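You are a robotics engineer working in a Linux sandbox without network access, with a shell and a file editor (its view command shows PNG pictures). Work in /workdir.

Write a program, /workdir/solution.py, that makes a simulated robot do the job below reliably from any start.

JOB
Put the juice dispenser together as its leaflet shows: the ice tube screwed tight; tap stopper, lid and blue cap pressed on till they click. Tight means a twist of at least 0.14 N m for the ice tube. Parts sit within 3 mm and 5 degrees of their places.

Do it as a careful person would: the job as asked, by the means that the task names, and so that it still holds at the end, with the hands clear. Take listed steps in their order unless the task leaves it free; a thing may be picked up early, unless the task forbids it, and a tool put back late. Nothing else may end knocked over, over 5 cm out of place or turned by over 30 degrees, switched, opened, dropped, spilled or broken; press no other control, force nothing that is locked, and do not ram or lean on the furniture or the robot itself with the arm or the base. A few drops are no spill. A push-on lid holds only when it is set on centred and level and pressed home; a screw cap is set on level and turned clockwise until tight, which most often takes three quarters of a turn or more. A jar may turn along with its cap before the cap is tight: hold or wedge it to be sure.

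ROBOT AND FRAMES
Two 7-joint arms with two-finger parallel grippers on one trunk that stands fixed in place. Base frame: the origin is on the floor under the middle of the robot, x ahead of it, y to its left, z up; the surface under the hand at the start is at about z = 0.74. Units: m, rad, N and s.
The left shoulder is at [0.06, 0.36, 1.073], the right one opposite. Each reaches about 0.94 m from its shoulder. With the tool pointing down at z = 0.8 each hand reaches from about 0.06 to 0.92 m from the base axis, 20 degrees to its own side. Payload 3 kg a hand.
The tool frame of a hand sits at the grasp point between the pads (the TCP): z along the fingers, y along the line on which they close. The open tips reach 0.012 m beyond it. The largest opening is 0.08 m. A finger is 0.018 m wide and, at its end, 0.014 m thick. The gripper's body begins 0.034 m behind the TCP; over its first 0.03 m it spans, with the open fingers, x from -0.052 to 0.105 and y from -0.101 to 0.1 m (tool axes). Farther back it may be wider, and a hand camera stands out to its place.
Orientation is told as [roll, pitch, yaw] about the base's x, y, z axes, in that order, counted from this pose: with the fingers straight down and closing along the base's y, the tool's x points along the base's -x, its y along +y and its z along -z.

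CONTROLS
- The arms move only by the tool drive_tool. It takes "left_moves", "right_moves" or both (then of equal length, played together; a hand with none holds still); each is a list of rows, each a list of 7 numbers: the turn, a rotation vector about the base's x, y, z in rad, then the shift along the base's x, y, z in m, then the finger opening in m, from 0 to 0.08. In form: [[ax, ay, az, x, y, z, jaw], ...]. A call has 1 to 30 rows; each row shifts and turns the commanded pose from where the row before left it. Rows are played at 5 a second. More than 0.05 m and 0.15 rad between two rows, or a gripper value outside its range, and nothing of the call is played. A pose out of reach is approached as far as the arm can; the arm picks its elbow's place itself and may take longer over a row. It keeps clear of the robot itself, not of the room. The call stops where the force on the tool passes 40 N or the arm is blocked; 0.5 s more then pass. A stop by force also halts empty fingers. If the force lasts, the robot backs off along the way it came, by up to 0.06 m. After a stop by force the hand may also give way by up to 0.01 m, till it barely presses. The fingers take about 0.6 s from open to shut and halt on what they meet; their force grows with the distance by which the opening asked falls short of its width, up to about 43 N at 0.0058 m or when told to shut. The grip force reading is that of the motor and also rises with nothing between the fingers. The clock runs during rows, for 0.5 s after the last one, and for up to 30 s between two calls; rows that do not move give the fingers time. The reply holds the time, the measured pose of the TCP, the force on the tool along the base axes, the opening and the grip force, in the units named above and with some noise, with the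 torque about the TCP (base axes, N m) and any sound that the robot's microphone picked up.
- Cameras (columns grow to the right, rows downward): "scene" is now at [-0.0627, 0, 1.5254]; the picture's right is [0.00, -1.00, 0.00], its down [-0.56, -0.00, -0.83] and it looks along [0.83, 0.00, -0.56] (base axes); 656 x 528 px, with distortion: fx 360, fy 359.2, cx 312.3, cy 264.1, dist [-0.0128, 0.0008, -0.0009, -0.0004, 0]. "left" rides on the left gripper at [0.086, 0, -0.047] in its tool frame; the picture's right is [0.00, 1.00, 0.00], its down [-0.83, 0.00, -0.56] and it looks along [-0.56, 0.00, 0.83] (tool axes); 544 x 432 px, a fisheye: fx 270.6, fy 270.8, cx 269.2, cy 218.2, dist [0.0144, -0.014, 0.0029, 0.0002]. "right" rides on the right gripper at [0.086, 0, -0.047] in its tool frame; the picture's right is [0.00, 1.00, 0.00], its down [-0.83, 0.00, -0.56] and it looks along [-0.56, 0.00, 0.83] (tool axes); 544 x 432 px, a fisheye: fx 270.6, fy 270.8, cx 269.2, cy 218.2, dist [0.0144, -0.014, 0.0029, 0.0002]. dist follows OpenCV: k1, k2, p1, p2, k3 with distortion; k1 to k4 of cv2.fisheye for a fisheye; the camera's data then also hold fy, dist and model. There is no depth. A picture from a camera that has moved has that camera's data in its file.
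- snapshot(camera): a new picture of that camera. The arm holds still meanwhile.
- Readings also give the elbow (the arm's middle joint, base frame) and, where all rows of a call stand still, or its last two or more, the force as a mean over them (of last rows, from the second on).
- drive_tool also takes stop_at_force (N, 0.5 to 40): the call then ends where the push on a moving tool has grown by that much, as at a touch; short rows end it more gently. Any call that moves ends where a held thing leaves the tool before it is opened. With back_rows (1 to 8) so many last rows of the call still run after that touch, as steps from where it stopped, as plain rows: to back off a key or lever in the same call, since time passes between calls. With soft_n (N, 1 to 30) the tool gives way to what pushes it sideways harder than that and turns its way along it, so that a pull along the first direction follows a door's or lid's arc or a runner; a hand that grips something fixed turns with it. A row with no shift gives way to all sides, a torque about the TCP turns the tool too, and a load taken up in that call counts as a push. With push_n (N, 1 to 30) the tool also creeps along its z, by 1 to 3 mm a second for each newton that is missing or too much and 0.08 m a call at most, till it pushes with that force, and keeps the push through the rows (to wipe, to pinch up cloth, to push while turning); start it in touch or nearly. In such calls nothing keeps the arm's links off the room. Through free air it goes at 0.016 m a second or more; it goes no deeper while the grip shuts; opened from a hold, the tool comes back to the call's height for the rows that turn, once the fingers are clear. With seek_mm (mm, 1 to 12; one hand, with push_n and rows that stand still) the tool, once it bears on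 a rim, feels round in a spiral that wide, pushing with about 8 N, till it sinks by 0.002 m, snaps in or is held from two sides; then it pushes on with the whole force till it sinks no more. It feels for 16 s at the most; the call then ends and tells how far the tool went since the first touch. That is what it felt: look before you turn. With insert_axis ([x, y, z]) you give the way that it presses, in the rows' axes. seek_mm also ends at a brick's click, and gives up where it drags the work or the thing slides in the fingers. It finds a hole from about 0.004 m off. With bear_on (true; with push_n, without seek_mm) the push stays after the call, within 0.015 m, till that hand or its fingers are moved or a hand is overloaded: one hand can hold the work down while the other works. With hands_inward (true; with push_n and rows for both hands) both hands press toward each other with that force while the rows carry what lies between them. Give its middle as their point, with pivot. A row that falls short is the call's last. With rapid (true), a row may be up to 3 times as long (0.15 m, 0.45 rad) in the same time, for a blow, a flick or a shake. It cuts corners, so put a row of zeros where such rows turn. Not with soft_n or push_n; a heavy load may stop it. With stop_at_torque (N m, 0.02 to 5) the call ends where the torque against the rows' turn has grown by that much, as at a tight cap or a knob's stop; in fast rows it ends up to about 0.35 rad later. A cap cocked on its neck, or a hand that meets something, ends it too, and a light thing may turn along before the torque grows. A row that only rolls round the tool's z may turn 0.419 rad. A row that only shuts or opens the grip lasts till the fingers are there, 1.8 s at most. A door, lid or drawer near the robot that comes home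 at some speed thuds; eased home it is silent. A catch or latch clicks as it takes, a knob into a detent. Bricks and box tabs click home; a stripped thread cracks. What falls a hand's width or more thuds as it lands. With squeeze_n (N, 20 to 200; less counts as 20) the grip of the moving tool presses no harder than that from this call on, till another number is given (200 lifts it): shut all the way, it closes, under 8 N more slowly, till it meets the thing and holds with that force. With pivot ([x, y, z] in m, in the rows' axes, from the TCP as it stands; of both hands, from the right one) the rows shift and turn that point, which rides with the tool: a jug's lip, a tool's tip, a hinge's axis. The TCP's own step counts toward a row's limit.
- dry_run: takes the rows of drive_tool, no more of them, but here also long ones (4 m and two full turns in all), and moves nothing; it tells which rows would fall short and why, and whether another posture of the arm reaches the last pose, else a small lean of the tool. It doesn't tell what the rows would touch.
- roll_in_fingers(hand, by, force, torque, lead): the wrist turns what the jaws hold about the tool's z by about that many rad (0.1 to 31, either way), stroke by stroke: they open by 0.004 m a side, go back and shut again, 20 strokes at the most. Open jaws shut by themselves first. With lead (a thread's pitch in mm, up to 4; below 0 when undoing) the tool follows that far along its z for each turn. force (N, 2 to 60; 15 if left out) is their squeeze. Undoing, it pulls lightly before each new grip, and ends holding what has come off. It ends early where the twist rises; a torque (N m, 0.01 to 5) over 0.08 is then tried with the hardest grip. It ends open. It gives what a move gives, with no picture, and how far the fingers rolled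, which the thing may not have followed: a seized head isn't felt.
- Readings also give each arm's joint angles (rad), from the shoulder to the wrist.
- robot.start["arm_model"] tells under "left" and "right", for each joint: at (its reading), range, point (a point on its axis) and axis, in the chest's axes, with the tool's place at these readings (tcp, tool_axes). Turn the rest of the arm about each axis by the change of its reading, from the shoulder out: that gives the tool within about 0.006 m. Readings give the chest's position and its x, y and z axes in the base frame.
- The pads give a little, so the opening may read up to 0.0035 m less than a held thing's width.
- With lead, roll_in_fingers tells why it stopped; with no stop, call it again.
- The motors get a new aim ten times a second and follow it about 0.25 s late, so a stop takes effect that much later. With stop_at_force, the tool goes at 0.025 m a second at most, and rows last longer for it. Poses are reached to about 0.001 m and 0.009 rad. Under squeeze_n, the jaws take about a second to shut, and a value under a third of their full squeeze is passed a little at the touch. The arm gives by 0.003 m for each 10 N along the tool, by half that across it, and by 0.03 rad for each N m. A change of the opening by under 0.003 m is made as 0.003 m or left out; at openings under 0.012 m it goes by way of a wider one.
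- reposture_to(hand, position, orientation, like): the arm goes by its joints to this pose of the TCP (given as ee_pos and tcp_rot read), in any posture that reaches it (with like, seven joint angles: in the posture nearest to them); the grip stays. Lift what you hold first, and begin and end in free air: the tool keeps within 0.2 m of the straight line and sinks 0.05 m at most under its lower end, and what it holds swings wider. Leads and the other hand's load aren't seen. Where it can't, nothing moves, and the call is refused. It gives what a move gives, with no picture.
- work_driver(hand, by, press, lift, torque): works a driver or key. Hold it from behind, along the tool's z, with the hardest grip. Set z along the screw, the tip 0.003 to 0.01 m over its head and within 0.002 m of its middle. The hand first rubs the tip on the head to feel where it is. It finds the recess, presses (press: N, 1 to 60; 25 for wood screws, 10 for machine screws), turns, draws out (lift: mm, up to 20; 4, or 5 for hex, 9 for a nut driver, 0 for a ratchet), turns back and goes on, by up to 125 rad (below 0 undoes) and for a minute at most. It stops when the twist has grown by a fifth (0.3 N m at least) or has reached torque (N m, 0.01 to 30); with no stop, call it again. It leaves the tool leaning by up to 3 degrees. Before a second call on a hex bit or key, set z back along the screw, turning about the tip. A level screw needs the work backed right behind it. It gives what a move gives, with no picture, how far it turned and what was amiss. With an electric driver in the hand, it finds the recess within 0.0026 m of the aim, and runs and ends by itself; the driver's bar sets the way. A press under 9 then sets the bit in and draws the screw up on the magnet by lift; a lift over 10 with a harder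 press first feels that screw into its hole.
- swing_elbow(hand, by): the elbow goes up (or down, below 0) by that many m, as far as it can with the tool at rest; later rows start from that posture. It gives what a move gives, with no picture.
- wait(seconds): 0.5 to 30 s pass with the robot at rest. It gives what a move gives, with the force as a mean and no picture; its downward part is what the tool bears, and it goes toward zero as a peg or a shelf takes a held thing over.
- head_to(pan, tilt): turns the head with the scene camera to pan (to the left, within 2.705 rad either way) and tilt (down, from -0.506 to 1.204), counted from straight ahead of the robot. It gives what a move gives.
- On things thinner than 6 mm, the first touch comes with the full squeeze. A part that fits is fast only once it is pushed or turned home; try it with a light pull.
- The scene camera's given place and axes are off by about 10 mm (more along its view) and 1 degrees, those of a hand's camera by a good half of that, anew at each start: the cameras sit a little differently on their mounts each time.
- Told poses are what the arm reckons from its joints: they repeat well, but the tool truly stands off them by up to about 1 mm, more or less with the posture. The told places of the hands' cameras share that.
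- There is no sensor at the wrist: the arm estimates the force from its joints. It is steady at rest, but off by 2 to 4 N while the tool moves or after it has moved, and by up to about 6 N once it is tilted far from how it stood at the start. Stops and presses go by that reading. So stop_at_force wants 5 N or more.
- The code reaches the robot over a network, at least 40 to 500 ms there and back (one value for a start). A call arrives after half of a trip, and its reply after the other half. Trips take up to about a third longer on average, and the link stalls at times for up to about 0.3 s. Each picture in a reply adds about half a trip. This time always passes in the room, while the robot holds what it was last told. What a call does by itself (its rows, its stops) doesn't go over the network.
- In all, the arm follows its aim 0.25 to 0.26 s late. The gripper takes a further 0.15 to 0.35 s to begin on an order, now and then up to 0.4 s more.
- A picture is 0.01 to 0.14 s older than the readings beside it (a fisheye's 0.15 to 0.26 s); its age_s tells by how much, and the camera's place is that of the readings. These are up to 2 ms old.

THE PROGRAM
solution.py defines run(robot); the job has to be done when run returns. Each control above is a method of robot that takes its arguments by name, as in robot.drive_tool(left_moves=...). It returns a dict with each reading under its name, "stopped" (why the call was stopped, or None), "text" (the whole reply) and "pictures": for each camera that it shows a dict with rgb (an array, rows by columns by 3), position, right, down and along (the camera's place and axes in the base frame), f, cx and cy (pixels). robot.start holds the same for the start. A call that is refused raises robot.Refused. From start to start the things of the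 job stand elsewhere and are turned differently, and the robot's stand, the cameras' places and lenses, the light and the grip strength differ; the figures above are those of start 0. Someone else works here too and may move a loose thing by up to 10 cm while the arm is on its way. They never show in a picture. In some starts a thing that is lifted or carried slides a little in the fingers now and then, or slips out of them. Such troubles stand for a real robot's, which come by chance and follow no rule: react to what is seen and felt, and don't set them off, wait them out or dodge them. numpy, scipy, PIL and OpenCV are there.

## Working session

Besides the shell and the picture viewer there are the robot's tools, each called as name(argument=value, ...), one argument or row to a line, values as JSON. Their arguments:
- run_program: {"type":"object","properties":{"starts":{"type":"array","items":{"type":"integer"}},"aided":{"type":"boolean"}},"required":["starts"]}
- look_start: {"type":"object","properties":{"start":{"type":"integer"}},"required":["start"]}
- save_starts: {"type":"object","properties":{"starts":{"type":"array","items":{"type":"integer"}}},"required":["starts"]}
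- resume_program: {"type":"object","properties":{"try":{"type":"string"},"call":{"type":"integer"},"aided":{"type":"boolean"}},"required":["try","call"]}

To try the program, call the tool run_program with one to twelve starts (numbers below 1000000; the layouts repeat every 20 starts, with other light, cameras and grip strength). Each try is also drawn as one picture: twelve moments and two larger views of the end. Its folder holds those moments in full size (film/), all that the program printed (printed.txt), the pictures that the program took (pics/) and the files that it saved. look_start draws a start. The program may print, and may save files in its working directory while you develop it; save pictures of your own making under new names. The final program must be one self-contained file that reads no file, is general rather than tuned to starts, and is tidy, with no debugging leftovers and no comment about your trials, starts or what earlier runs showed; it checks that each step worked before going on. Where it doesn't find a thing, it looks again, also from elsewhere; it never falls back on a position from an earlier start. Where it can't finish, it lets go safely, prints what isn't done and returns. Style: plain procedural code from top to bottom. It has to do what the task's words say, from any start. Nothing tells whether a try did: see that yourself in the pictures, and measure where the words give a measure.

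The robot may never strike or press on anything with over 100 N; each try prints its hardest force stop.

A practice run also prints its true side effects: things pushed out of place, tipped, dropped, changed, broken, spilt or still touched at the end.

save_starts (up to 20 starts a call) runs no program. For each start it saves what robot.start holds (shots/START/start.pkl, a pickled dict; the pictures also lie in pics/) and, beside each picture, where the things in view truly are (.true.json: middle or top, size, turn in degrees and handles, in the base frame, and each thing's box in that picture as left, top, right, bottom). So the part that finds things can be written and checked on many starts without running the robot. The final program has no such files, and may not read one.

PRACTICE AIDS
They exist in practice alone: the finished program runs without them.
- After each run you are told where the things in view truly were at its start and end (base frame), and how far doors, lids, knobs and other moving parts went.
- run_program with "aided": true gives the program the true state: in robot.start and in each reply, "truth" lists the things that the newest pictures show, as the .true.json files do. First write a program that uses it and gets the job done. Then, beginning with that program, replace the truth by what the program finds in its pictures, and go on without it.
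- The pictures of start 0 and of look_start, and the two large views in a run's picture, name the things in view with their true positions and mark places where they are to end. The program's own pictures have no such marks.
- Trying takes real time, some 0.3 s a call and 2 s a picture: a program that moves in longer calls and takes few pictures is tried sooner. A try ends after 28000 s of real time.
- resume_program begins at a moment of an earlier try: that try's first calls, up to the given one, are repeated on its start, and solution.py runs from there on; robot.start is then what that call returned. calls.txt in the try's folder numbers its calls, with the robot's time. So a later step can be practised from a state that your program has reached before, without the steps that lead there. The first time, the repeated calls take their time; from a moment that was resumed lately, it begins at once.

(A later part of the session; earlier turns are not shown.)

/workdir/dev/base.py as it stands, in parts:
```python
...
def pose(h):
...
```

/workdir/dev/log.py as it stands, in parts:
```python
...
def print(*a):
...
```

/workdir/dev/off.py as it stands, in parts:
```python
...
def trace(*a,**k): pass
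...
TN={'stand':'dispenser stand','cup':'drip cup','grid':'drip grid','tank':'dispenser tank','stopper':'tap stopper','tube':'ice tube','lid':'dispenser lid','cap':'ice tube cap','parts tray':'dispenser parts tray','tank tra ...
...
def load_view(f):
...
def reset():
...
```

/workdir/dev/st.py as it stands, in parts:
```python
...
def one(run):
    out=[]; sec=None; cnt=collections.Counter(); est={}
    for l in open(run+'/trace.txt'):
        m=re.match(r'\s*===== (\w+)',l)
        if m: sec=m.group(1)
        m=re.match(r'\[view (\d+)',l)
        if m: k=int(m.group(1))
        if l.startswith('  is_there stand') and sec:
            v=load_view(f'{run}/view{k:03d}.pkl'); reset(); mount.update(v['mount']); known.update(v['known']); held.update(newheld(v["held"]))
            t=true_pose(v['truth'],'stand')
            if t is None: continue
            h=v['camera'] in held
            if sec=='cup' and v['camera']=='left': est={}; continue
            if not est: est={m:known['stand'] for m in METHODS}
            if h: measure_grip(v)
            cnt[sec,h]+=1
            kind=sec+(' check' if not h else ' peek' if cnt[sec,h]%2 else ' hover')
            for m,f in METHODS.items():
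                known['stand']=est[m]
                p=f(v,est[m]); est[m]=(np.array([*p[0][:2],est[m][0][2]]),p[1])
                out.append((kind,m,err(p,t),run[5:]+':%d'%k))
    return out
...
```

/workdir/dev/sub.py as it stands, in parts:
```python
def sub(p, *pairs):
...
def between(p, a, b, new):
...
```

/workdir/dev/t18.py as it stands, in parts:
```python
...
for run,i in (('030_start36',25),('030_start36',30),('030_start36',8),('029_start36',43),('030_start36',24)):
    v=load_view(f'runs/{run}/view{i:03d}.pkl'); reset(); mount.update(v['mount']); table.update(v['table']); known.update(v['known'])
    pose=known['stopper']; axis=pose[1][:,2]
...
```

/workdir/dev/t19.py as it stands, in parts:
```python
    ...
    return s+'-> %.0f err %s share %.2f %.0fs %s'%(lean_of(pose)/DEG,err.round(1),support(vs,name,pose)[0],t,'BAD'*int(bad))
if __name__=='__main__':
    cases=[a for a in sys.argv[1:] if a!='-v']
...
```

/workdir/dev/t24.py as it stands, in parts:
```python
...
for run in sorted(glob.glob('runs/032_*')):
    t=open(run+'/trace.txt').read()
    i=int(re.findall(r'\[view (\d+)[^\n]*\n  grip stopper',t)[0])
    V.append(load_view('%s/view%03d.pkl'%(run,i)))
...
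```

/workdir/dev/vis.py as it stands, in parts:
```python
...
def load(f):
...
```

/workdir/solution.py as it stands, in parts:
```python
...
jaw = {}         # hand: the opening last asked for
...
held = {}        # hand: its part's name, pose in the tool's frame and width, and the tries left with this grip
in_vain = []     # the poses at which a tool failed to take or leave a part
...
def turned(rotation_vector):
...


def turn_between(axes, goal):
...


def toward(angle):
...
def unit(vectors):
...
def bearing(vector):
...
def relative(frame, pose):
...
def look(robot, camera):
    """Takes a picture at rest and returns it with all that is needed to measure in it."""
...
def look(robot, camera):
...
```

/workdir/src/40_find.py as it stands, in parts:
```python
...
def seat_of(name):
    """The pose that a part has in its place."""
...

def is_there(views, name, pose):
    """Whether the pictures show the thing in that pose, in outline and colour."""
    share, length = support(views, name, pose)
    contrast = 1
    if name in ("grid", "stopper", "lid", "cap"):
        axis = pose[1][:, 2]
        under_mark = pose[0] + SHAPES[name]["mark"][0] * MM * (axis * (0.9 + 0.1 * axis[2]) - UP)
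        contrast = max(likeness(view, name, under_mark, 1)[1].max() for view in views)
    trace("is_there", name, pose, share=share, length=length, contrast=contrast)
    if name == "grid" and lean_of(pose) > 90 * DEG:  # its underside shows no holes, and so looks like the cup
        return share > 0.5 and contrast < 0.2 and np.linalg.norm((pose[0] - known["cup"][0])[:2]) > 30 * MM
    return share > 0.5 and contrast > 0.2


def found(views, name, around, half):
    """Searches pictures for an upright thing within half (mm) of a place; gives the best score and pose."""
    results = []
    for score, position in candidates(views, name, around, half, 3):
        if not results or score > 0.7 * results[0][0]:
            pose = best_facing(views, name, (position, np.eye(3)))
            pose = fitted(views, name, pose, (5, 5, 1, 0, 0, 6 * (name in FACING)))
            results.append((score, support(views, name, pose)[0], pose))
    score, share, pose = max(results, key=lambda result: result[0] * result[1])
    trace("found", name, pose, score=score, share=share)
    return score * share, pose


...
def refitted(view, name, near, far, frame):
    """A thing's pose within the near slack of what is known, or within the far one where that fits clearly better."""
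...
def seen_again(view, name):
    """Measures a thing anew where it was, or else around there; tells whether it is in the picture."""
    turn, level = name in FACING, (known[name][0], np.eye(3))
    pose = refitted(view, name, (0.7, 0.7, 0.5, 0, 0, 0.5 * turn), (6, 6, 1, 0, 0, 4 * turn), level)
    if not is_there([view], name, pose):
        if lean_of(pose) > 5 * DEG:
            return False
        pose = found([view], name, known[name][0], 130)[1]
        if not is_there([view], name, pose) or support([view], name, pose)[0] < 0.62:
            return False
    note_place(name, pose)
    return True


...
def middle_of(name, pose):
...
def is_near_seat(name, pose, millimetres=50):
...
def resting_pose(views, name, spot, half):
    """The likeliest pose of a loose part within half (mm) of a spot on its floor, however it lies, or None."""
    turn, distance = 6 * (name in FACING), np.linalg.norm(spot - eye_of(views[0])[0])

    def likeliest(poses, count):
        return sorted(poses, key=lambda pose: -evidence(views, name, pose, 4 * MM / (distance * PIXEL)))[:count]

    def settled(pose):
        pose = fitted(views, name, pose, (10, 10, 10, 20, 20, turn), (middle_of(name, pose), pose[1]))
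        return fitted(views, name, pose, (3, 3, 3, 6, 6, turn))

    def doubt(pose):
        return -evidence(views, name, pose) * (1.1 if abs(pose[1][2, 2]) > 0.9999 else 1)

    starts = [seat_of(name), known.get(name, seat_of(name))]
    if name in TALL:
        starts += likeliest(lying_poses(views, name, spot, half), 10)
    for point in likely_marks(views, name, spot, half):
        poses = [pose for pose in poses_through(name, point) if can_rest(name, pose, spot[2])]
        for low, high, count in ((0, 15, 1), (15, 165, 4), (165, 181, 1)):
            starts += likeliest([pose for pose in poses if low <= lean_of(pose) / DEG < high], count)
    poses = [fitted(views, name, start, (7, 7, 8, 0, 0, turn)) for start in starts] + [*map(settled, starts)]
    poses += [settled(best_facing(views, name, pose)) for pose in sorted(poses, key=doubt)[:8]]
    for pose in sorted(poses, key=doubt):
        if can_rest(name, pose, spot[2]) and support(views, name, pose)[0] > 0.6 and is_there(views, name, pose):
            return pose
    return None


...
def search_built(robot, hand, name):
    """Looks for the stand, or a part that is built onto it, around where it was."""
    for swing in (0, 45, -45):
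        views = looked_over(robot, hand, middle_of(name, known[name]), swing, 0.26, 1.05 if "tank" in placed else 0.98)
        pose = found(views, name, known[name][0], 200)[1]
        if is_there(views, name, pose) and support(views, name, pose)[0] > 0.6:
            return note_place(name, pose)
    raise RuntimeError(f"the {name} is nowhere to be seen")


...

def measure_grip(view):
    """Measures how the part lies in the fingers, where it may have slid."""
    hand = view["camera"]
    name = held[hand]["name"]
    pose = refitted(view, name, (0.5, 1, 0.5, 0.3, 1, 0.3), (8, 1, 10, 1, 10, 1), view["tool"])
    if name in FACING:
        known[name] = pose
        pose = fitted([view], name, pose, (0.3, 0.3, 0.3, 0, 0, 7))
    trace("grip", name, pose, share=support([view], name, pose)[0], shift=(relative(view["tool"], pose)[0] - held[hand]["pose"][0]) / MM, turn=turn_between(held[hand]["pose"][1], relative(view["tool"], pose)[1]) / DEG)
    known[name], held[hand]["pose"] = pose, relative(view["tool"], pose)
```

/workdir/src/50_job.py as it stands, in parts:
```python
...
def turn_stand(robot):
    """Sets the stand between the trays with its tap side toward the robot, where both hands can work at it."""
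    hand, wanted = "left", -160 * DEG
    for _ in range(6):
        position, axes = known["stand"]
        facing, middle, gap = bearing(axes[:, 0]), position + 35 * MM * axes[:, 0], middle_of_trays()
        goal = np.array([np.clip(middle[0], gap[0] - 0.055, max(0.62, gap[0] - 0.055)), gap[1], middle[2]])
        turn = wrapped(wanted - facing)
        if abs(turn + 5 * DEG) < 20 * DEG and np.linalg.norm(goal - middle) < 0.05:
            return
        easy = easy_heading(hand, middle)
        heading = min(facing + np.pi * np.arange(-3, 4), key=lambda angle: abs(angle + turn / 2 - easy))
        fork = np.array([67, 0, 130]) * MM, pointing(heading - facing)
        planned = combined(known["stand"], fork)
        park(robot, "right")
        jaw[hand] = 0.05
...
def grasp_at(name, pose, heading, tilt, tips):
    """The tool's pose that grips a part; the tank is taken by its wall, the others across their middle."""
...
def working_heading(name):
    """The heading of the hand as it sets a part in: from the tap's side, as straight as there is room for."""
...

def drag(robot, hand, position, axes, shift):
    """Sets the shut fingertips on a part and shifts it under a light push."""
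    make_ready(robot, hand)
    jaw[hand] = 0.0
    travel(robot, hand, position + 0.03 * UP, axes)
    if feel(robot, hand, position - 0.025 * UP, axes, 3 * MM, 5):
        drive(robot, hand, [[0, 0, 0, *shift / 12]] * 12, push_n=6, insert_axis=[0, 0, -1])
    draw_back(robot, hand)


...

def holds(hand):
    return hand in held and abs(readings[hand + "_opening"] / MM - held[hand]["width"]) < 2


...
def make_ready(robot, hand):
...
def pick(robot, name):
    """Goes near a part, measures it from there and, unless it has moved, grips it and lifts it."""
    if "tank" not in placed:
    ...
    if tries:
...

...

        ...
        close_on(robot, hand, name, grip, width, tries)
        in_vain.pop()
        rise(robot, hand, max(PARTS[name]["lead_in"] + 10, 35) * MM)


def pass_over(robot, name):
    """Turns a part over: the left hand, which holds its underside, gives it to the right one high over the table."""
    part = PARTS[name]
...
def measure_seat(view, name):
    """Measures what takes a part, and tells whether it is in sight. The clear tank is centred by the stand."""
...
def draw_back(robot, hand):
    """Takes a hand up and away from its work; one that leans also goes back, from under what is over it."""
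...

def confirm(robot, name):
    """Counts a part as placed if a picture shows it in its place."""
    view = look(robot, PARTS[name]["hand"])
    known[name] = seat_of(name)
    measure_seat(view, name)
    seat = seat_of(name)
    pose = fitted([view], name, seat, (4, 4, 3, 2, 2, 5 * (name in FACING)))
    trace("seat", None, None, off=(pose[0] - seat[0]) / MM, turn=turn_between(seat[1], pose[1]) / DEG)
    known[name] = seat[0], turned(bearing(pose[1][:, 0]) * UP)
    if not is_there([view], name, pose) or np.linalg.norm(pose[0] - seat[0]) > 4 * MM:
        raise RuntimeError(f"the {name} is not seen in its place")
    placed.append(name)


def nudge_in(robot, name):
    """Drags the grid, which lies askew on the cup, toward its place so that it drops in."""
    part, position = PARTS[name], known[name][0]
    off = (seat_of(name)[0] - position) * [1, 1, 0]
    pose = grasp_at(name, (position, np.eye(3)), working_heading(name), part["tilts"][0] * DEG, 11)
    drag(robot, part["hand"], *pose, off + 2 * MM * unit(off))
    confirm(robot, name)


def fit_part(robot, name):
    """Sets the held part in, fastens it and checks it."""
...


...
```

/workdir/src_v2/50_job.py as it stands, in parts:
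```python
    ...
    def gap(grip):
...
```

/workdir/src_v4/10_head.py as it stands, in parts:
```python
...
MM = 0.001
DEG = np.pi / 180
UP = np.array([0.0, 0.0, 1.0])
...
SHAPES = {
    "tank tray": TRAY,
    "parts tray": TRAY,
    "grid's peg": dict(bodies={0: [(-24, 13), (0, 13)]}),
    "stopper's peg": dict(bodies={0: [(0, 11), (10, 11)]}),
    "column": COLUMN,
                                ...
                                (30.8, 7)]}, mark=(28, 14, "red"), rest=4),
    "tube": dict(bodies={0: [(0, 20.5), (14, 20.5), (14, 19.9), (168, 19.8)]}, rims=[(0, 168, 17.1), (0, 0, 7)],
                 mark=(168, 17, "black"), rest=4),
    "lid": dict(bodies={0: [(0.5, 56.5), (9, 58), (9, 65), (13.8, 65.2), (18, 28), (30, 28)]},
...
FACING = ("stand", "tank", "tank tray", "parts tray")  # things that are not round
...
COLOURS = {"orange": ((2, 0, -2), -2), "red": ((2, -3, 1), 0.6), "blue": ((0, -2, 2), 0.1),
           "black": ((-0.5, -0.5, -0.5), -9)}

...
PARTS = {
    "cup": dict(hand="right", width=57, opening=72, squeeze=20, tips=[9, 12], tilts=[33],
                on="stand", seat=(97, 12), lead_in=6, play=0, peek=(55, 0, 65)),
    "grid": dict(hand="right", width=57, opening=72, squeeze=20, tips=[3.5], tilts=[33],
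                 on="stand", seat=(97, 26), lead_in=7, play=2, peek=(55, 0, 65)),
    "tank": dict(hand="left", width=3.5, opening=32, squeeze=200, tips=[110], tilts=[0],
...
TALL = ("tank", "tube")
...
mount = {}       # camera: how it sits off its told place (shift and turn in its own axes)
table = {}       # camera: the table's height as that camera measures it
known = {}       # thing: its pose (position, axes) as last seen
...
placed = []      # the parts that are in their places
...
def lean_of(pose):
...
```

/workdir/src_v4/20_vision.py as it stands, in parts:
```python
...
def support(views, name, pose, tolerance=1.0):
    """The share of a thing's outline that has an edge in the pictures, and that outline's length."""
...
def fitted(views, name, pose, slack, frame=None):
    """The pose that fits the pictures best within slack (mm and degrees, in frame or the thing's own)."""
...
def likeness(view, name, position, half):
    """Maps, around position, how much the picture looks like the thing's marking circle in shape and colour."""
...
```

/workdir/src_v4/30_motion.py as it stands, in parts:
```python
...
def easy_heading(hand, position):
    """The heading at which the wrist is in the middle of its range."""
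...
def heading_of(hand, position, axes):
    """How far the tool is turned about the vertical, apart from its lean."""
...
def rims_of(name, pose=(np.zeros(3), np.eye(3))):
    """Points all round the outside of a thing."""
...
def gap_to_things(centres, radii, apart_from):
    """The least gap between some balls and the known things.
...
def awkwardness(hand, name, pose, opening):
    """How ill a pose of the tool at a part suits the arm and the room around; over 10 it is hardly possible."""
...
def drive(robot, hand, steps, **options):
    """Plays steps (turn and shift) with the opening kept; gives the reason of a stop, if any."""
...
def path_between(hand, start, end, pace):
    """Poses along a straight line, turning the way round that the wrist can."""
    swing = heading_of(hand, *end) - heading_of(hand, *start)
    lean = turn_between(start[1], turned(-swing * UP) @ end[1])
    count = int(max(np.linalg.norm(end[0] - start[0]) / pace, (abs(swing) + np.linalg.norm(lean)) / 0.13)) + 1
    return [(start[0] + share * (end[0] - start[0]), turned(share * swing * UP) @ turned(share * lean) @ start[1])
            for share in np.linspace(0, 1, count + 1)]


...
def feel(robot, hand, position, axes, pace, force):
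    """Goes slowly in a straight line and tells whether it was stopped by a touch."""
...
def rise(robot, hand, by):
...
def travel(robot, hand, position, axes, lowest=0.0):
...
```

```bash
cd /workdir && cat > /tmp/e.py <<'EOF'
exec(open('dev/sub.py').read())
sub('src/10_head.py',
('''rims=[(0, 168, 17.1), (0, 0, 7)],
                 mark=(168, 17, "black"), rest=4),''','''rims=[(0, 168, 17.1), (0, 0, 7)],
                 mark=(168, 17, None), rest=4),'''),
('''"black": ((-0.5, -0.5, -0.5), -9)}''','''"black": ((-0.5, -0.5, -0.5), -np.inf)}'''))
between('src/40_find.py','def is_there(','def found(','''def is_there(views, name, pose, least=0.5):
    """Whether the pictures show the thing in that pose, by the least share of its outline and by its colour."""
    share, axis, contrast = support(views, name, pose)[0], pose[1][:, 2], 1
    if name in PARTS and name not in TALL:
        under_mark = pose[0] + SHAPES[name]["mark"][0] * MM * (axis * (0.9 + 0.1 * axis[2]) - UP)
        contrast = max(likeness(view, name, under_mark, 1)[1].max() for view in views)
    trace("is_there", name, pose, share=share, contrast=contrast)
    if name == "cup":  # the empty ring on the stand has much the same outline, but is not dark inside
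        return share > 0.5 and share + contrast / 4 > 0.74
    if name == "grid" and axis[2] < 0:  # its underside shows no holes, and so looks like the cup
        return share > least and contrast < 0.2 and np.linalg.norm((pose[0] - known["cup"][0])[:2]) > 30 * MM
    return share > least and contrast > 0.2


''')
sub('src/40_find.py',
('if not is_there([view], name, pose) or support([view], name, pose)[0] < 0.62:','if not is_there([view], name, pose, 0.62):'),
('and support(views, name, pose)[0] > 0.6 and is_there(views, name, pose):','and is_there(views, name, pose, 0.6):'),
('if is_there(views, name, pose) and support(views, name, pose)[0] > 0.6:','if is_there(views, name, pose, 0.6):'))
EOF
python3 /tmp/e.py; cat > dev/t22.py <<'EOF'
import sys,re; sys.path.insert(0,'dev')
from off import *
import off
from multiprocessing import Pool
cases=[]
for run in sorted(glob.glob('runs/03[2-9]_*')+glob.glob('runs/04*_*')):
    try: L=open(run+'/trace.txt').read().split('\n')
    except: continue
    for l in L:
        m=re.match(r'  ===== (\w+)',l)
        if m: name=m[1]
        m=re.match(r'\[view (\d+)',l)
        if m: i=int(m[1])
        if l.startswith('  seat '): cases.append((run,i,name))
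def one(c):
    run,i,name=c
    v=load_view(f'{run}/view{i:03d}.pkl'); reset(); mount.update(v['mount']); table.update(v['table']); known.update(v['known'])
    placed[:]=list(PARTS)[:list(PARTS).index(name)]
    e=[e for e in v['truth'] if e['name']==TN[name]]
    if not e: return ''
    known[name]=seat_of(name); measure_seat(v,name); seat=seat_of(name); known[name]=seat
    near=fitted([v],name,seat,(2,2,2,1,1,5*(name in FACING)))
    far=fitted([v],name,seat,(8,8,7,14,14,5*(name in FACING)),(middle_of(name,seat),seat[1]))
    f=lambda p:'sh %.2f off %.1f lean %.1f'%(support([v],name,p)[0],np.linalg.norm(p[0]-seat[0])/MM,lean_of(p)/DEG)
    return '%s %-4s true tilt %2d z %.0f | near %s | far %s | %s'%(run[5:],name,e[0]['tilt'],e[0]['centre'][2]*1000,f(near),f(far),is_there([v],name,near))
if __name__=='__main__':
    cv2.setNumThreads(1)
    for s in sorted(Pool(2).map(one,cases,1),key=lambda s:s[13:]): print(s)
EOF
python3 dev/t22.py; python3 dev/t19.py 035_start261:14:cup 035_start261:20:cup
```

```text
032_start228 cup  true tilt  0 z 762 | near sh 0.70 off 0.9 lean 0.2 | far sh 0.64 off 5.6 lean 1.7 | True
033_start232 cup  true tilt  0 z 762 | near sh 0.71 off 0.7 lean 0.5 | far sh 0.72 off 0.9 lean 0.2 | True
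034_start241 cup  true tilt  0 z 762 | near sh 0.73 off 0.9 lean 0.2 | far sh 0.73 off 1.3 lean 0.3 | True
032_start226 cup  true tilt  0 z 762 | near sh 0.76 off 0.2 lean 0.1 | far sh 0.76 off 0.2 lean 0.1 | True
032_start230 cup  true tilt  0 z 762 | near sh 0.76 off 1.7 lean 0.3 | far sh 0.76 off 2.2 lean 0.4 | True
032_start227 cup  true tilt  0 z 762 | near sh 0.77 off 0.8 lean 0.2 | far sh 0.77 off 1.0 lean 0.5 | True
032_start225 cup  true tilt  0 z 762 | near sh 0.78 off 1.6 lean 0.4 | far sh 0.72 off 4.0 lean 1.1 | True
033_start236 cup  true tilt  0 z 762 | near sh 0.79 off 0.2 lean 0.1 | far sh 0.80 off 0.7 lean 0.3 | True
032_start222 cup  true tilt  0 z 762 | near sh 0.79 off 1.0 lean 0.2 | far sh 0.79 off 1.0 lean 0.2 | True
035_start262 cup  true tilt  0 z 762 | near sh 0.79 off 1.7 lean 0.6 | far sh 0.80 off 1.4 lean 0.5 | True
035_start261 cup  true tilt  0 z 762 | near sh 0.80 off 0.9 lean 0.2 | far sh 0.79 off 0.9 lean 0.1 | True
035_start260 cup  true tilt  0 z 762 | near sh 0.80 off 1.1 lean 0.4 | far sh 0.79 off 1.4 lean 0.6 | True
032_start231 cup  true tilt  0 z 762 | near sh 0.81 off 0.7 lean 0.2 | far sh 0.80 off 0.7 lean 0.2 | True
032_start223 cup  true tilt  0 z 762 | near sh 0.82 off 0.7 lean 0.1 | far sh 0.82 off 1.3 lean 0.3 | True
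035_start263 cup  true tilt  0 z 762 | near sh 0.82 off 0.8 lean 0.5 | far sh 0.81 off 1.2 lean 0.5 | True
033_start240 cup  true tilt  0 z 762 | near sh 0.82 off 1.7 lean 0.3 | far sh 0.82 off 1.7 lean 0.3 | True
033_start239 cup  true tilt  0 z 762 | near sh 0.83 off 0.7 lean 0.2 | far sh 0.84 off 0.5 lean 0.2 | True
033_start235 cup  true tilt  0 z 762 | near sh 0.84 off 0.5 lean 0.1 | far sh 0.84 off 0.7 lean 0.1 | True
033_start233 cup  true tilt  0 z 762 | near sh 0.84 off 0.9 lean 0.1 | far sh 0.84 off 0.8 lean 0.1 | True
033_start237 cup  true tilt  0 z 762 | near sh 0.84 off 1.0 lean 0.5 | far sh 0.86 off 0.8 lean 0.4 | True
034_start243 cup  true tilt  0 z 762 | near sh 0.84 off 1.3 lean 0.2 | far sh 0.84 off 1.3 lean 0.2 | True
033_start234 cup  true tilt  0 z 762 | near sh 0.85 off 0.8 lean 0.4 | far sh 0.85 off 0.8 lean 0.3 | True
033_start238 cup  true tilt  0 z 762 | near sh 0.86 off 0.5 lean 0.1 | far sh 0.86 off 0.5 lean 0.1 | True
032_start220 cup  true tilt  0 z 762 | near sh 0.86 off 1.0 lean 0.2 | far sh 0.87 off 1.2 lean 0.2 | True
032_start224 cup  true tilt  0 z 762 | near sh 0.88 off 0.9 lean 0.5 | far sh 0.88 off 1.0 lean 0.5 | True
032_start221 cup  true tilt  0 z 762 | near sh 0.89 off 0.5 lean 0.2 | far sh 0.88 off 0.5 lean 0.3 | True
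034_start256 cup  true tilt  0 z 762 | near sh 0.89 off 1.4 lean 0.2 | far sh 0.89 off 1.2 lean 0.2 | True
034_start248 cup  true tilt  0 z 762 | near sh 0.89 off 1.4 lean 0.6 | far sh 0.89 off 0.9 lean 0.4 | True
032_start229 cup  true tilt  0 z 762 | near sh 0.90 off 1.4 lean 0.3 | far sh 0.90 off 1.3 lean 0.2 | True
035_start263 cup  true tilt  7 z 765 | near sh 0.53 off 2.7 lean 1.8 | far sh 0.79 off 7.1 lean 7.5 | False
035_start262 cup  true tilt 10 z 766 | near sh 0.41 off 2.7 lean 0.2 | far sh 0.87 off 9.9 lean 9.1 | False
035_start264 cup  true tilt 10 z 766 | near sh 0.51 off 3.0 lean 0.9 | far sh 0.85 off 9.6 lean 9.4 | False
035_start261 cup  true tilt 10 z 767 | near sh 0.42 off 2.1 lean 0.9 | far sh 0.56 off 13.0 lean 5.4 | False
034_start256 grid true tilt  0 z 757 | near sh 0.40 off 3.4 lean 1.2 | far sh 0.69 off 10.5 lean 5.6 | False
032_start228 grid true tilt  0 z 771 | near sh 0.86 off 0.6 lean 1.0 | far sh 0.86 off 0.5 lean 1.0 | True
034_start241 grid true tilt  0 z 771 | near sh 0.87 off 0.9 lean 0.8 | far sh 0.87 off 0.7 lean 0.6 | True
033_start232 grid true tilt  0 z 771 | near sh 0.87 off 1.3 lean 0.8 | far sh 0.87 off 1.3 lean 0.8 | True
032_start220 grid true tilt  0 z 771 | near sh 0.88 off 0.2 lean 0.7 | far sh 0.88 off 0.3 lean 0.5 | True
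032_start226 grid true tilt  0 z 771 | near sh 0.88 off 1.0 lean 0.4 | far sh 0.88 off 1.0 lean 0.5 | True
033_start233 grid true tilt  0 z 771 | near sh 0.89 off 0.7 lean 0.4 | far sh 0.89 off 0.7 lean 0.3 | True
032_start227 grid true tilt  0 z 771 | near sh 0.89 off 1.2 lean 0.8 | far sh 0.89 off 1.2 lean 0.7 | True
033_start240 grid true tilt  0 z 771 | near sh 0.89 off 1.9 lean 0.5 | far sh 0.89 off 1.6 lean 0.3 | True
032_start223 grid true tilt  0 z 771 | near sh 0.90 off 0.5 lean 0.4 | far sh 0.90 off 0.6 lean 0.6 | True
033_start239 grid true tilt  0 z 771 | near sh 0.90 off 1.0 lean 0.5 | far sh 0.91 off 1.2 lean 0.5 | True
032_start231 grid true tilt  0 z 771 | near sh 0.90 off 1.1 lean 0.6 | far sh 0.90 off 1.3 lean 0.7 | True
032_start230 grid true tilt  0 z 771 | near sh 0.90 off 1.6 lean 0.6 | far sh 0.82 off 5.4 lean 0.2 | True
033_start234 grid true tilt  0 z 771 | near sh 0.90 off 1.6 lean 0.7 | far sh 0.90 off 1.3 lean 0.6 | True
032_start222 grid true tilt  0 z 771 | near sh 0.90 off 1.8 lean 0.6 | far sh 0.91 off 1.8 lean 0.6 | True
035_start262 grid true tilt  0 z 771 | near sh 0.90 off 2.1 lean 0.3 | far sh 0.90 off 2.1 lean 0.2 | True
032_start225 grid true tilt  0 z 771 | near sh 0.90 off 2.6 lean 0.8 | far sh 0.90 off 2.6 lean 0.7 | True
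032_start224 grid true tilt  0 z 771 | near sh 0.90 off 2.7 lean 0.7 | far sh 0.90 off 2.7 lean 0.7 | True
033_start237 grid true tilt  0 z 771 | near sh 0.91 off 0.5 lean 0.2 | far sh 0.91 off 0.5 lean 0.3 | True
033_start235 grid true tilt  0 z 771 | near sh 0.91 off 0.6 lean 0.2 | far sh 0.91 off 0.8 lean 0.2 | True
034_start243 grid true tilt  0 z 771 | near sh 0.91 off 1.4 lean 0.5 | far sh 0.91 off 1.5 lean 0.4 | True
033_start238 grid true tilt  0 z 771 | near sh 0.92 off 0.6 lean 0.4 | far sh 0.92 off 0.7 lean 0.4 | True
032_start221 grid true tilt  0 z 771 | near sh 0.92 off 0.7 lean 0.6 | far sh 0.92 off 0.4 lean 0.5 | True
032_start229 grid true tilt  0 z 771 | near sh 0.92 off 1.1 lean 0.2 | far sh 0.92 off 1.1 lean 0.2 | True
035_start262 grid true tilt  7 z 774 | near sh 0.69 off 3.1 lean 1.4 | far sh 0.88 off 3.8 lean 6.9 | True
035_start261 grid true tilt  9 z 774 | near sh 0.62 off 0.8 lean 1.4 | far sh 0.81 off 4.2 lean 8.8 | True
034_start256 grid true tilt  9 z 775 | near sh 0.67 off 2.5 lean 1.4 | far sh 0.85 off 5.7 lean 9.1 | True
035_start263 grid true tilt 12 z 774 | near sh 0.59 off 2.1 lean 1.1 | far sh 0.92 off 5.3 lean 11.4 | True
035_start263 grid true tilt 12 z 774 | near sh 0.61 off 2.3 lean 1.7 | far sh 0.83 off 10.5 lean 9.4 | True
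035_start263 grid true tilt 12 z 774 | near sh 0.61 off 3.1 lean 1.1 | far sh 0.92 off 5.2 lean 11.2 | True
035_start263 grid true tilt 12 z 774 | near sh 0.62 off 1.7 lean 1.6 | far sh 0.84 off 7.5 lean 10.4 | True
035_start263 grid true tilt 12 z 774 | near sh 0.62 off 3.2 lean 1.4 | far sh 0.83 off 7.6 lean 10.1 | True
035_start263 grid true tilt 12 z 774 | near sh 0.63 off 2.6 lean 1.1 | far sh 0.83 off 7.4 lean 10.0 | True
035_start263 grid true tilt 12 z 774 | near sh 0.63 off 3.6 lean 1.4 | far sh 0.82 off 7.8 lean 9.9 | True
035_start260 grid true tilt 12 z 775 | near sh 0.50 off 3.0 lean 0.4 | far sh 0.88 off 6.6 lean 11.2 | False
035_start261 grid true tilt 12 z 775 | near sh 0.58 off 1.4 lean 1.3 | far sh 0.85 off 7.4 lean 12.2 | True
035_start263 grid true tilt 13 z 774 | near sh 0.55 off 1.9 lean 1.2 | far sh 0.91 off 6.6 lean 12.5 | True
035_start262 grid true tilt 15 z 775 | near sh 0.55 off 2.3 lean 1.4 | far sh 0.90 off 8.4 lean 14.3 | True
034_start241 tank true tilt  0 z 912 | near sh 0.75 off 1.1 lean 0.1 | far sh 0.75 off 0.8 lean 0.1 | True
032_start223 tank true tilt  0 z 912 | near sh 0.76 off 0.5 lean 0.1 | far sh 0.75 off 0.5 lean 0.1 | True
033_start240 tank true tilt  0 z 912 | near sh 0.78 off 0.5 lean 0.0 | far sh 0.74 off 0.9 lean 0.4 | True
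032_start228 tank true tilt  0 z 912 | near sh 0.79 off 1.2 lean 0.1 | far sh 0.79 off 1.3 lean 0.1 | True
033_start237 tank true tilt  0 z 912 | near sh 0.80 off 0.7 lean 0.3 | far sh 0.80 off 0.5 lean 0.2 | True
032_start220 tank true tilt  0 z 912 | near sh 0.81 off 0.2 lean 0.1 | far sh 0.81 off 0.2 lean 0.1 | True
032_start229 tank true tilt  0 z 912 | near sh 0.81 off 0.2 lean 0.1 | far sh 0.82 off 0.2 lean 0.1 | True
032_start227 tank true tilt  0 z 912 | near sh 0.81 off 0.9 lean 0.1 | far sh 0.81 off 1.1 lean 0.0 | True
032_start221 tank true tilt  0 z 912 | near sh 0.81 off 1.0 lean 0.1 | far sh 0.81 off 1.0 lean 0.1 | True
033_start232 tank true tilt  0 z 912 | near sh 0.83 off 0.3 lean 0.0 | far sh 0.83 off 0.3 lean 0.0 | True
034_start243 tank true tilt  0 z 912 | near sh 0.83 off 0.7 lean 0.1 | far sh 0.71 off 3.8 lean 1.2 | True
033_start239 tank true tilt  0 z 912 | near sh 0.83 off 0.7 lean 0.1 | far sh 0.83 off 0.7 lean 0.1 | True
032_start226 tank true tilt  0 z 912 | near sh 0.83 off 1.1 lean 0.3 | far sh 0.83 off 1.0 lean 0.2 | True
033_start238 tank true tilt  0 z 912 | near sh 0.84 off 0.5 lean 0.2 | far sh 0.83 off 0.5 lean 0.2 | True
032_start230 tank true tilt  0 z 912 | near sh 0.84 off 0.5 lean 0.3 | far sh 0.84 off 0.5 lean 0.3 | True
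033_start233 tank true tilt  0 z 912 | near sh 0.84 off 0.6 lean 0.2 | far sh 0.84 off 0.6 lean 0.2 | True
032_start231 tank true tilt  0 z 912 | near sh 0.85 off 0.8 lean 0.4 | far sh 0.82 off 1.4 lean 0.3 | True
033_start235 tank true tilt  0 z 912 | near sh 0.86 off 0.5 lean 0.2 | far sh 0.85 off 0.5 lean 0.2 | True
032_start222 tank true tilt  0 z 912 | near sh 0.86 off 1.0 lean 0.1 | far sh 0.86 off 0.9 lean 0.1 | True
032_start224 tank true tilt  0 z 912 | near sh 0.88 off 0.4 lean 0.1 | far sh 0.89 off 0.4 lean 0.1 | True
032_start225 tank true tilt  0 z 912 | near sh 0.88 off 0.8 lean 0.2 | far sh 0.87 off 0.7 lean 0.2 | True
035_start261 14 cup d=0.31 tilt 0 -> 0 err [ 0.9  0.8 -3. ] share 0.58 43s 
035_start261 20 cup d=0.38 tilt 0 -> 0 err [ 0.9  0.4 -0.8] share 0.69 42s 
```

```bash
cd /workdir && grep "grip stopper " runs/03[0-4]_*/trace.txt runs/02[5-9]_*/trace.txt | grep "share=0.[0-5]" | cut -c1-170; echo; grep -h "grip stopper " runs/03[3-4]_*/trace.txt | cut -c1-130; python3 - <<'EOF'
import json,glob,pickle
for s in range(20):
    fs=glob.glob(f'shots/{s}/pics/*scene*.true.json')+glob.glob(f'shots/{s}/*scene*.true.json')
    if not fs: continue
    t=json.load(open(fs[0])); t=t if isinstance(t,list) else t.get('things',t)
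    d={e['name']:e['centre'] for e in t}
    print(s,*[(k[10:],[round(x,2) for x in d[k][:2]]) for k in ('dispenser stand','dispenser tank tray','dispenser parts tray','dispenser leaflet') if k in d])
EOF
```

```text
runs/031_start215/trace.txt:  grip stopper ERR(2.8 3.0 -21.4) tilt 11.8/149 share=0.42 shift=(-2.2 2.1 10.8) turn=(-1.3 -11.4 0.2)
runs/031_start215/trace.txt:  grip stopper ERR(-2.9 1.6 -21.9) tilt 1.1/161 share=0.27 shift=(1.5 1.0 -0.2) turn=(-0.3 1.3 -0.1)
runs/031_start215/trace.txt:  grip stopper ERR(-3.1 1.1 -21.3) tilt 0.6/160 share=0.33 shift=(0.2 -0.3 -0.3) turn=(-0.3 -0.1 -0.1)
runs/031_start215/trace.txt:  grip stopper ERR(10.8 3.6 -17.8) tilt 11.4/160 share=0.45 shift=(-17.2 -2.3 0.6) turn=(1.0 -11.3 0.5)
runs/031_start215/trace.txt:  grip stopper ERR(0.8 6.6 -19.7) tilt 1.6/170 share=0.52 shift=(-0.7 -0.5 0.2) turn=(-0.2 -1.4 0.2)
runs/031_start215/trace.txt:  grip stopper ERR(1.8 -1.6 -16.5) tilt 1.5/178 share=0.51 shift=(-0.3 -1.1 0.9) turn=(-0.2 -1.1 0.2)
runs/031_start215/trace.txt:  grip stopper ERR(1.1 -1.9 -16.0) tilt 0.6/177 share=0.54 shift=(0.7 -0.3 -0.3) turn=(0.3 0.3 -0.1)
runs/032_start225/trace.txt:  grip stopper ERR(0.5 -0.2 -1.4) tilt 0.4/0 share=0.57 shift=(-0.3 -0.8 0.7) turn=(-0.2 -0.6 -0.2)
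runs/026_start4/trace.txt:  grip stopper ERR(-0.2 0.3 0.2) tilt 74.9/74 share=0.00 shift=(-0.0 0.0 -0.0) turn=(0.0 0.0 0.0)

  grip stopper ERR(-1.3 0.0 -1.2) tilt 0.6/1 share=0.61 shift=(0.4 0.8 0.6) turn=(-0.2 0.3 0.3)
  grip stopper ERR(-0.3 0.2 -1.3) tilt 1.0/0 share=0.69 shift=(-0.2 0.1 0.3) turn=(0.0 0.9 -0.1)
  grip stopper ERR(-0.8 2.1 0.4) tilt 88.6/89 share=0.83 shift=(-0.0 -0.2 0.7) turn=(0.1 -1.1 0.1)
  grip stopper ERR(-0.3 -0.1 1.1) tilt 0.2/1 share=0.69 shift=(-1.2 0.2 -2.6) turn=(-0.3 0.4 -0.2)
  grip stopper ERR(-0.2 -0.4 0.6) tilt 0.7/2 share=0.76 shift=(0.1 -0.0 -0.0) turn=(-0.3 -0.1 0.3)
  grip stopper ERR(-0.8 -0.4 0.3) tilt 1.1/1 share=0.81 shift=(-0.8 0.1 -0.3) turn=(-0.1 -0.7 -0.1)
  grip stopper ERR(-1.8 -0.4 0.7) tilt 0.3/1 share=0.82 shift=(0.1 0.0 -0.1) turn=(0.2 -0.3 -0.1)
  grip stopper ERR(0.1 0.0 0.4) tilt 0.3/1 share=0.71 shift=(-0.4 -0.2 0.3) turn=(-0.2 0.7 0.1)
  grip stopper ERR(0.1 -0.5 0.7) tilt 0.7/1 share=0.76 shift=(-0.3 0.1 0.0) turn=(-0.2 -0.3 0.1)
  grip stopper ERR(0.3 0.0 0.1) tilt 0.4/0 share=0.85 shift=(-0.2 -0.2 -0.4) turn=(-0.0 -0.2 -0.1)
  grip stopper ERR(-0.1 -0.2 0.3) tilt 0.2/0 share=0.87 shift=(0.5 0.0 -0.1) turn=(0.1 0.3 0.4)
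  grip stopper ERR(0.3 -0.4 -0.5) tilt 0.3/0 share=0.72 shift=(0.2 -0.5 -0.1) turn=(0.3 0.2 0.3)
  grip stopper ERR(-0.1 -0.8 0.4) tilt 0.5/0 share=0.73 shift=(0.1 -0.2 -0.3) turn=(-0.2 -0.2 0.4)
  grip stopper ERR(1.5 -0.8 2.5) tilt 1.0/0 share=0.72 shift=(-0.9 -1.0 -1.5) turn=(0.4 -0.9 -0.2)
  grip stopper ERR(1.6 -1.3 2.1) tilt 1.1/1 share=0.71 shift=(0.6 -0.1 -0.1) turn=(-0.2 1.1 0.2)
0 ('stand', [0.76, 0.16]) ('tank tray', [0.73, 0.42]) ('parts tray', [0.74, -0.15])
1 ('stand', [0.49, 0.12]) ('tank tray', [0.48, 0.38]) ('parts tray', [0.5, -0.18]) ('leaflet', [0.78, 0.07])
2 ('stand', [0.4, 0.07]) ('parts tray', [0.44, -0.2]) ('leaflet', [0.74, 0.04])
3 ('stand', [0.58, 0.12]) ('tank tray', [0.53, 0.43]) ('parts tray', [0.54, -0.11]) ('leaflet', [0.85, 0.14])
4 ('stand', [0.45, 0.05]) ('tank tray', [0.5, 0.33]) ('parts tray', [0.49, -0.22]) ('leaflet', [0.77, 0.14])
5 ('stand', [0.41, 0.26]) ('tank tray', [0.43, 0.55]) ('parts tray', [0.44, -0.01]) ('leaflet', [0.73, 0.25])
6 ('stand', [0.44, 0.1]) ('tank tray', [0.49, 0.35]) ('parts tray', [0.49, -0.16]) ('leaflet', [0.77, 0.06])
7 ('stand', [0.46, 0.16]) ('tank tray', [0.44, 0.4]) ('parts tray', [0.45, -0.09]) ('leaflet', [0.74, 0.13])
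8 ('stand', [0.68, 0.13]) ('tank tray', [0.7, 0.4]) ('parts tray', [0.69, -0.15])
9 ('stand', [0.46, 0.17]) ('tank tray', [0.48, 0.44]) ('parts tray', [0.49, -0.11]) ('leaflet', [0.8, 0.17])
10 ('stand', [0.39, 0.26]) ('tank tray', [0.44, 0.53]) ('parts tray', [0.44, -0.02]) ('leaflet', [0.74, 0.23])
11 ('stand', [0.46, 0.17]) ('tank tray', [0.45, 0.49]) ('parts tray', [0.45, -0.13]) ('leaflet', [0.73, 0.11])
12 ('stand', [0.51, 0.17]) ('parts tray', [0.45, -0.11]) ('leaflet', [0.75, 0.2])
13 ('stand', [0.57, 0.21]) ('parts tray', [0.54, -0.08]) ('leaflet', [0.86, 0.2])
14 ('stand', [0.41, 0.21]) ('tank tray', [0.45, 0.48]) ('parts tray', [0.45, -0.05]) ('leaflet', [0.74, 0.27])
15 ('stand', [0.53, 0.2]) ('tank tray', [0.47, 0.5]) ('parts tray', [0.49, -0.06]) ('leaflet', [0.8, 0.18])
16 ('stand', [0.5, 0.13]) ('tank tray', [0.47, 0.4]) ('parts tray', [0.5, -0.15]) ('leaflet', [0.8, 0.08])
17 ('stand', [0.57, 0.11]) ('tank tray', [0.54, 0.41]) ('parts tray', [0.54, -0.18]) ('leaflet', [0.83, 0.04])
18 ('stand', [0.45, 0.17]) ('tank tray', [0.48, 0.43]) ('parts tray', [0.49, -0.07]) ('leaflet', [0.79, 0.18])
19 ('stand', [0.47, 0.16]) ('tank tray', [0.53, 0.47]) ('parts tray', [0.55, -0.1]) ('leaflet', [0.84, 0.09])
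```

```bash
cd /workdir && cat > /tmp/e.py <<'EOF'
exec(open('dev/sub.py').read())
sub('src/30_motion.py',
('''    """Poses along a straight line, turning the way round that the wrist can."""
    swing = heading_of(hand, *end) - heading_of(hand, *start)
    lean = turn_between(start[1], turned(-swing * UP) @ end[1])
    count = int(max(np.linalg.norm(end[0] - start[0]) / pace, (abs(swing) + np.linalg.norm(lean)) / 0.13)) + 1
    return [(start[0] + share * (end[0] - start[0]), turned(share * swing * UP) @ turned(share * lean) @ start[1])
''','''    """Poses along a straight line, closer where it sinks, turning the way round that the wrist can."""
    shift, swing = end[0] - start[0], heading_of(hand, *end) - heading_of(hand, *start)
    lean = turn_between(start[1], turned(-swing * UP) @ end[1])
    count = int(max(np.linalg.norm(shift) / pace, -shift[2] / 0.016, (abs(swing) + np.linalg.norm(lean)) / 0.13)) + 1
    return [(start[0] + share * shift, turned(share * swing * UP) @ turned(share * lean) @ start[1])
'''))
sub('src/40_find.py',
('''    """Measures how the part lies in the fingers, where it may have slid."""''',
 '''    """Measures how the part lies in the fingers, where it may have slid; tells whether it was made out there."""'''),
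('''    known[name], held[hand]["pose"] = pose, relative(view["tool"], pose)
''','''    if support([view], name, pose)[0] < 0.48:
        return False
    known[name], held[hand]["pose"] = pose, relative(view["tool"], pose)
    return True
'''))
between('src/50_job.py','def drag(','def holds(','''def drag(robot, hand, name, headings, tilt, shift):
    """Sets the shut fingertips on the highest spot of a part and shifts it under a light push."""
    rims = rims_of(name, known[name])
    top = rims[rims[:, 2] > rims[:, 2].max() - 2 * MM].mean(0)
    poses = [grasp_at("", (top, np.eye(3)), heading, tilt, 0) for heading in headings]
    position, axes = min(poses, key=lambda pose: awkwardness(hand, name, pose, 0))
    if awkwardness(hand, name, (position, axes), 0) > 25:
        raise RuntimeError(f"the {name} is out of the fingertips' reach")
    make_ready(robot, hand)
    jaw[hand] = 0.0
    travel(robot, hand, position + 0.03 * UP, axes)
    if feel(robot, hand, position - 0.025 * UP, axes, 3 * MM, 5):
        drive(robot, hand, [[0, 0, 0, *shift / 12]] * 12, push_n=6, insert_axis=[0, 0, -1])
    draw_back(robot, hand)


def drag_free(robot, name):
    """Drags a part that no hand can get round into the open."""
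    hand, rims, loose = PARTS[name]["hand"], rims_of(name, known[name]), set(PARTS) - {*placed, *TALL} | {name}

    def openness(shift):
        """Loose parts in the way are pushed along; the tray's rim and all else must be kept off."""
        return np.prod([np.clip(gap_to_things(rims + share * shift, 0, apart_from), least, 15 * MM)
                        for share in (0.2, 0.5, 1) for apart_from, least in ((loose, MM / 10), ([name], 3 * MM))])

    headings = easy_heading(hand, known[name][0]) + np.arange(-120, 121, 15) * DEG
    drag(robot, hand, name, headings, 0, max(0.05 * toward(np.arange(0, 360, 15) * DEG), key=openness))


''')
between('src/50_job.py','def confirm(','def fit_part(','''def confirm(robot, name):
    """Counts a part as placed if a picture shows it level in its place."""
    view, turn = look(robot, PARTS[name]["hand"]), 5 * (name in FACING)
    known[name] = seat_of(name)
    measure_seat(view, name)
    seat = known[name] = seat_of(name)
    pose = refitted(view, name, (2, 2, 2, 1, 1, turn), (8, 8, 7, 14, 14, turn), (middle_of(name, seat), seat[1]))
    trace("seat", None, None, off=(pose[0] - seat[0]) / MM, turn=turn_between(seat[1], pose[1]) / DEG)
    if not is_there([view], name, pose, 0.65) or np.linalg.norm(pose[0] - seat[0]) > 4 * MM or lean_of(pose) > 4 * DEG:
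        raise RuntimeError(f"the {name} is not seen in its place")
    known[name] = seat[0], turned(bearing(pose[1][:, 0]) * UP)
    placed.append(name)


def nudge_in(robot, name):
    """Drags the grid, which lies askew on the cup, toward its place so that it drops in."""
    off = (seat_of(name)[0] - known[name][0]) * [1, 1, 0]
    headings = working_heading(name) + np.arange(-20, 21, 10) * DEG
    drag(robot, PARTS[name]["hand"], name, headings, PARTS[name]["tilts"][0] * DEG, off + 3 * MM * unit(off))
    confirm(robot, name)


''')
sub('src/50_job.py',
('''        goal = np.array([np.clip(middle[0], gap[0] - 0.055, max(0.62, gap[0] - 0.055)), gap[1], middle[2]])
''','''        goal = np.array([max(np.clip(middle[0], 0.47, 0.62), gap[0] - 0.055), gap[1], middle[2]])
'''),
('''        in_vain.pop()
        rise(robot, hand, max(PARTS[name]["lead_in"] + 10, 35) * MM)
''','''        in_vain.pop()
        if is_near_seat(name, known[name]):
            draw_back(robot, hand)
        else:
            rise(robot, hand, max(PARTS[name]["lead_in"] + 10, 35) * MM)
'''),
('''    measure_grip(view)
    if not measure_seat''','''    if not measure_grip(view):
        held[hand]["tries"] = 0
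        raise RuntimeError(f"the {name} has swung round in the fingers")
    if not measure_seat'''))
EOF
python3 /tmp/e.py && sh dev/mk3.sh "[dict(grid='off',stop='tank'), dict(cup='off',grid='off',stop='tank')]" && python3 -m py_compile solution.py
```

```text
(no output)
```

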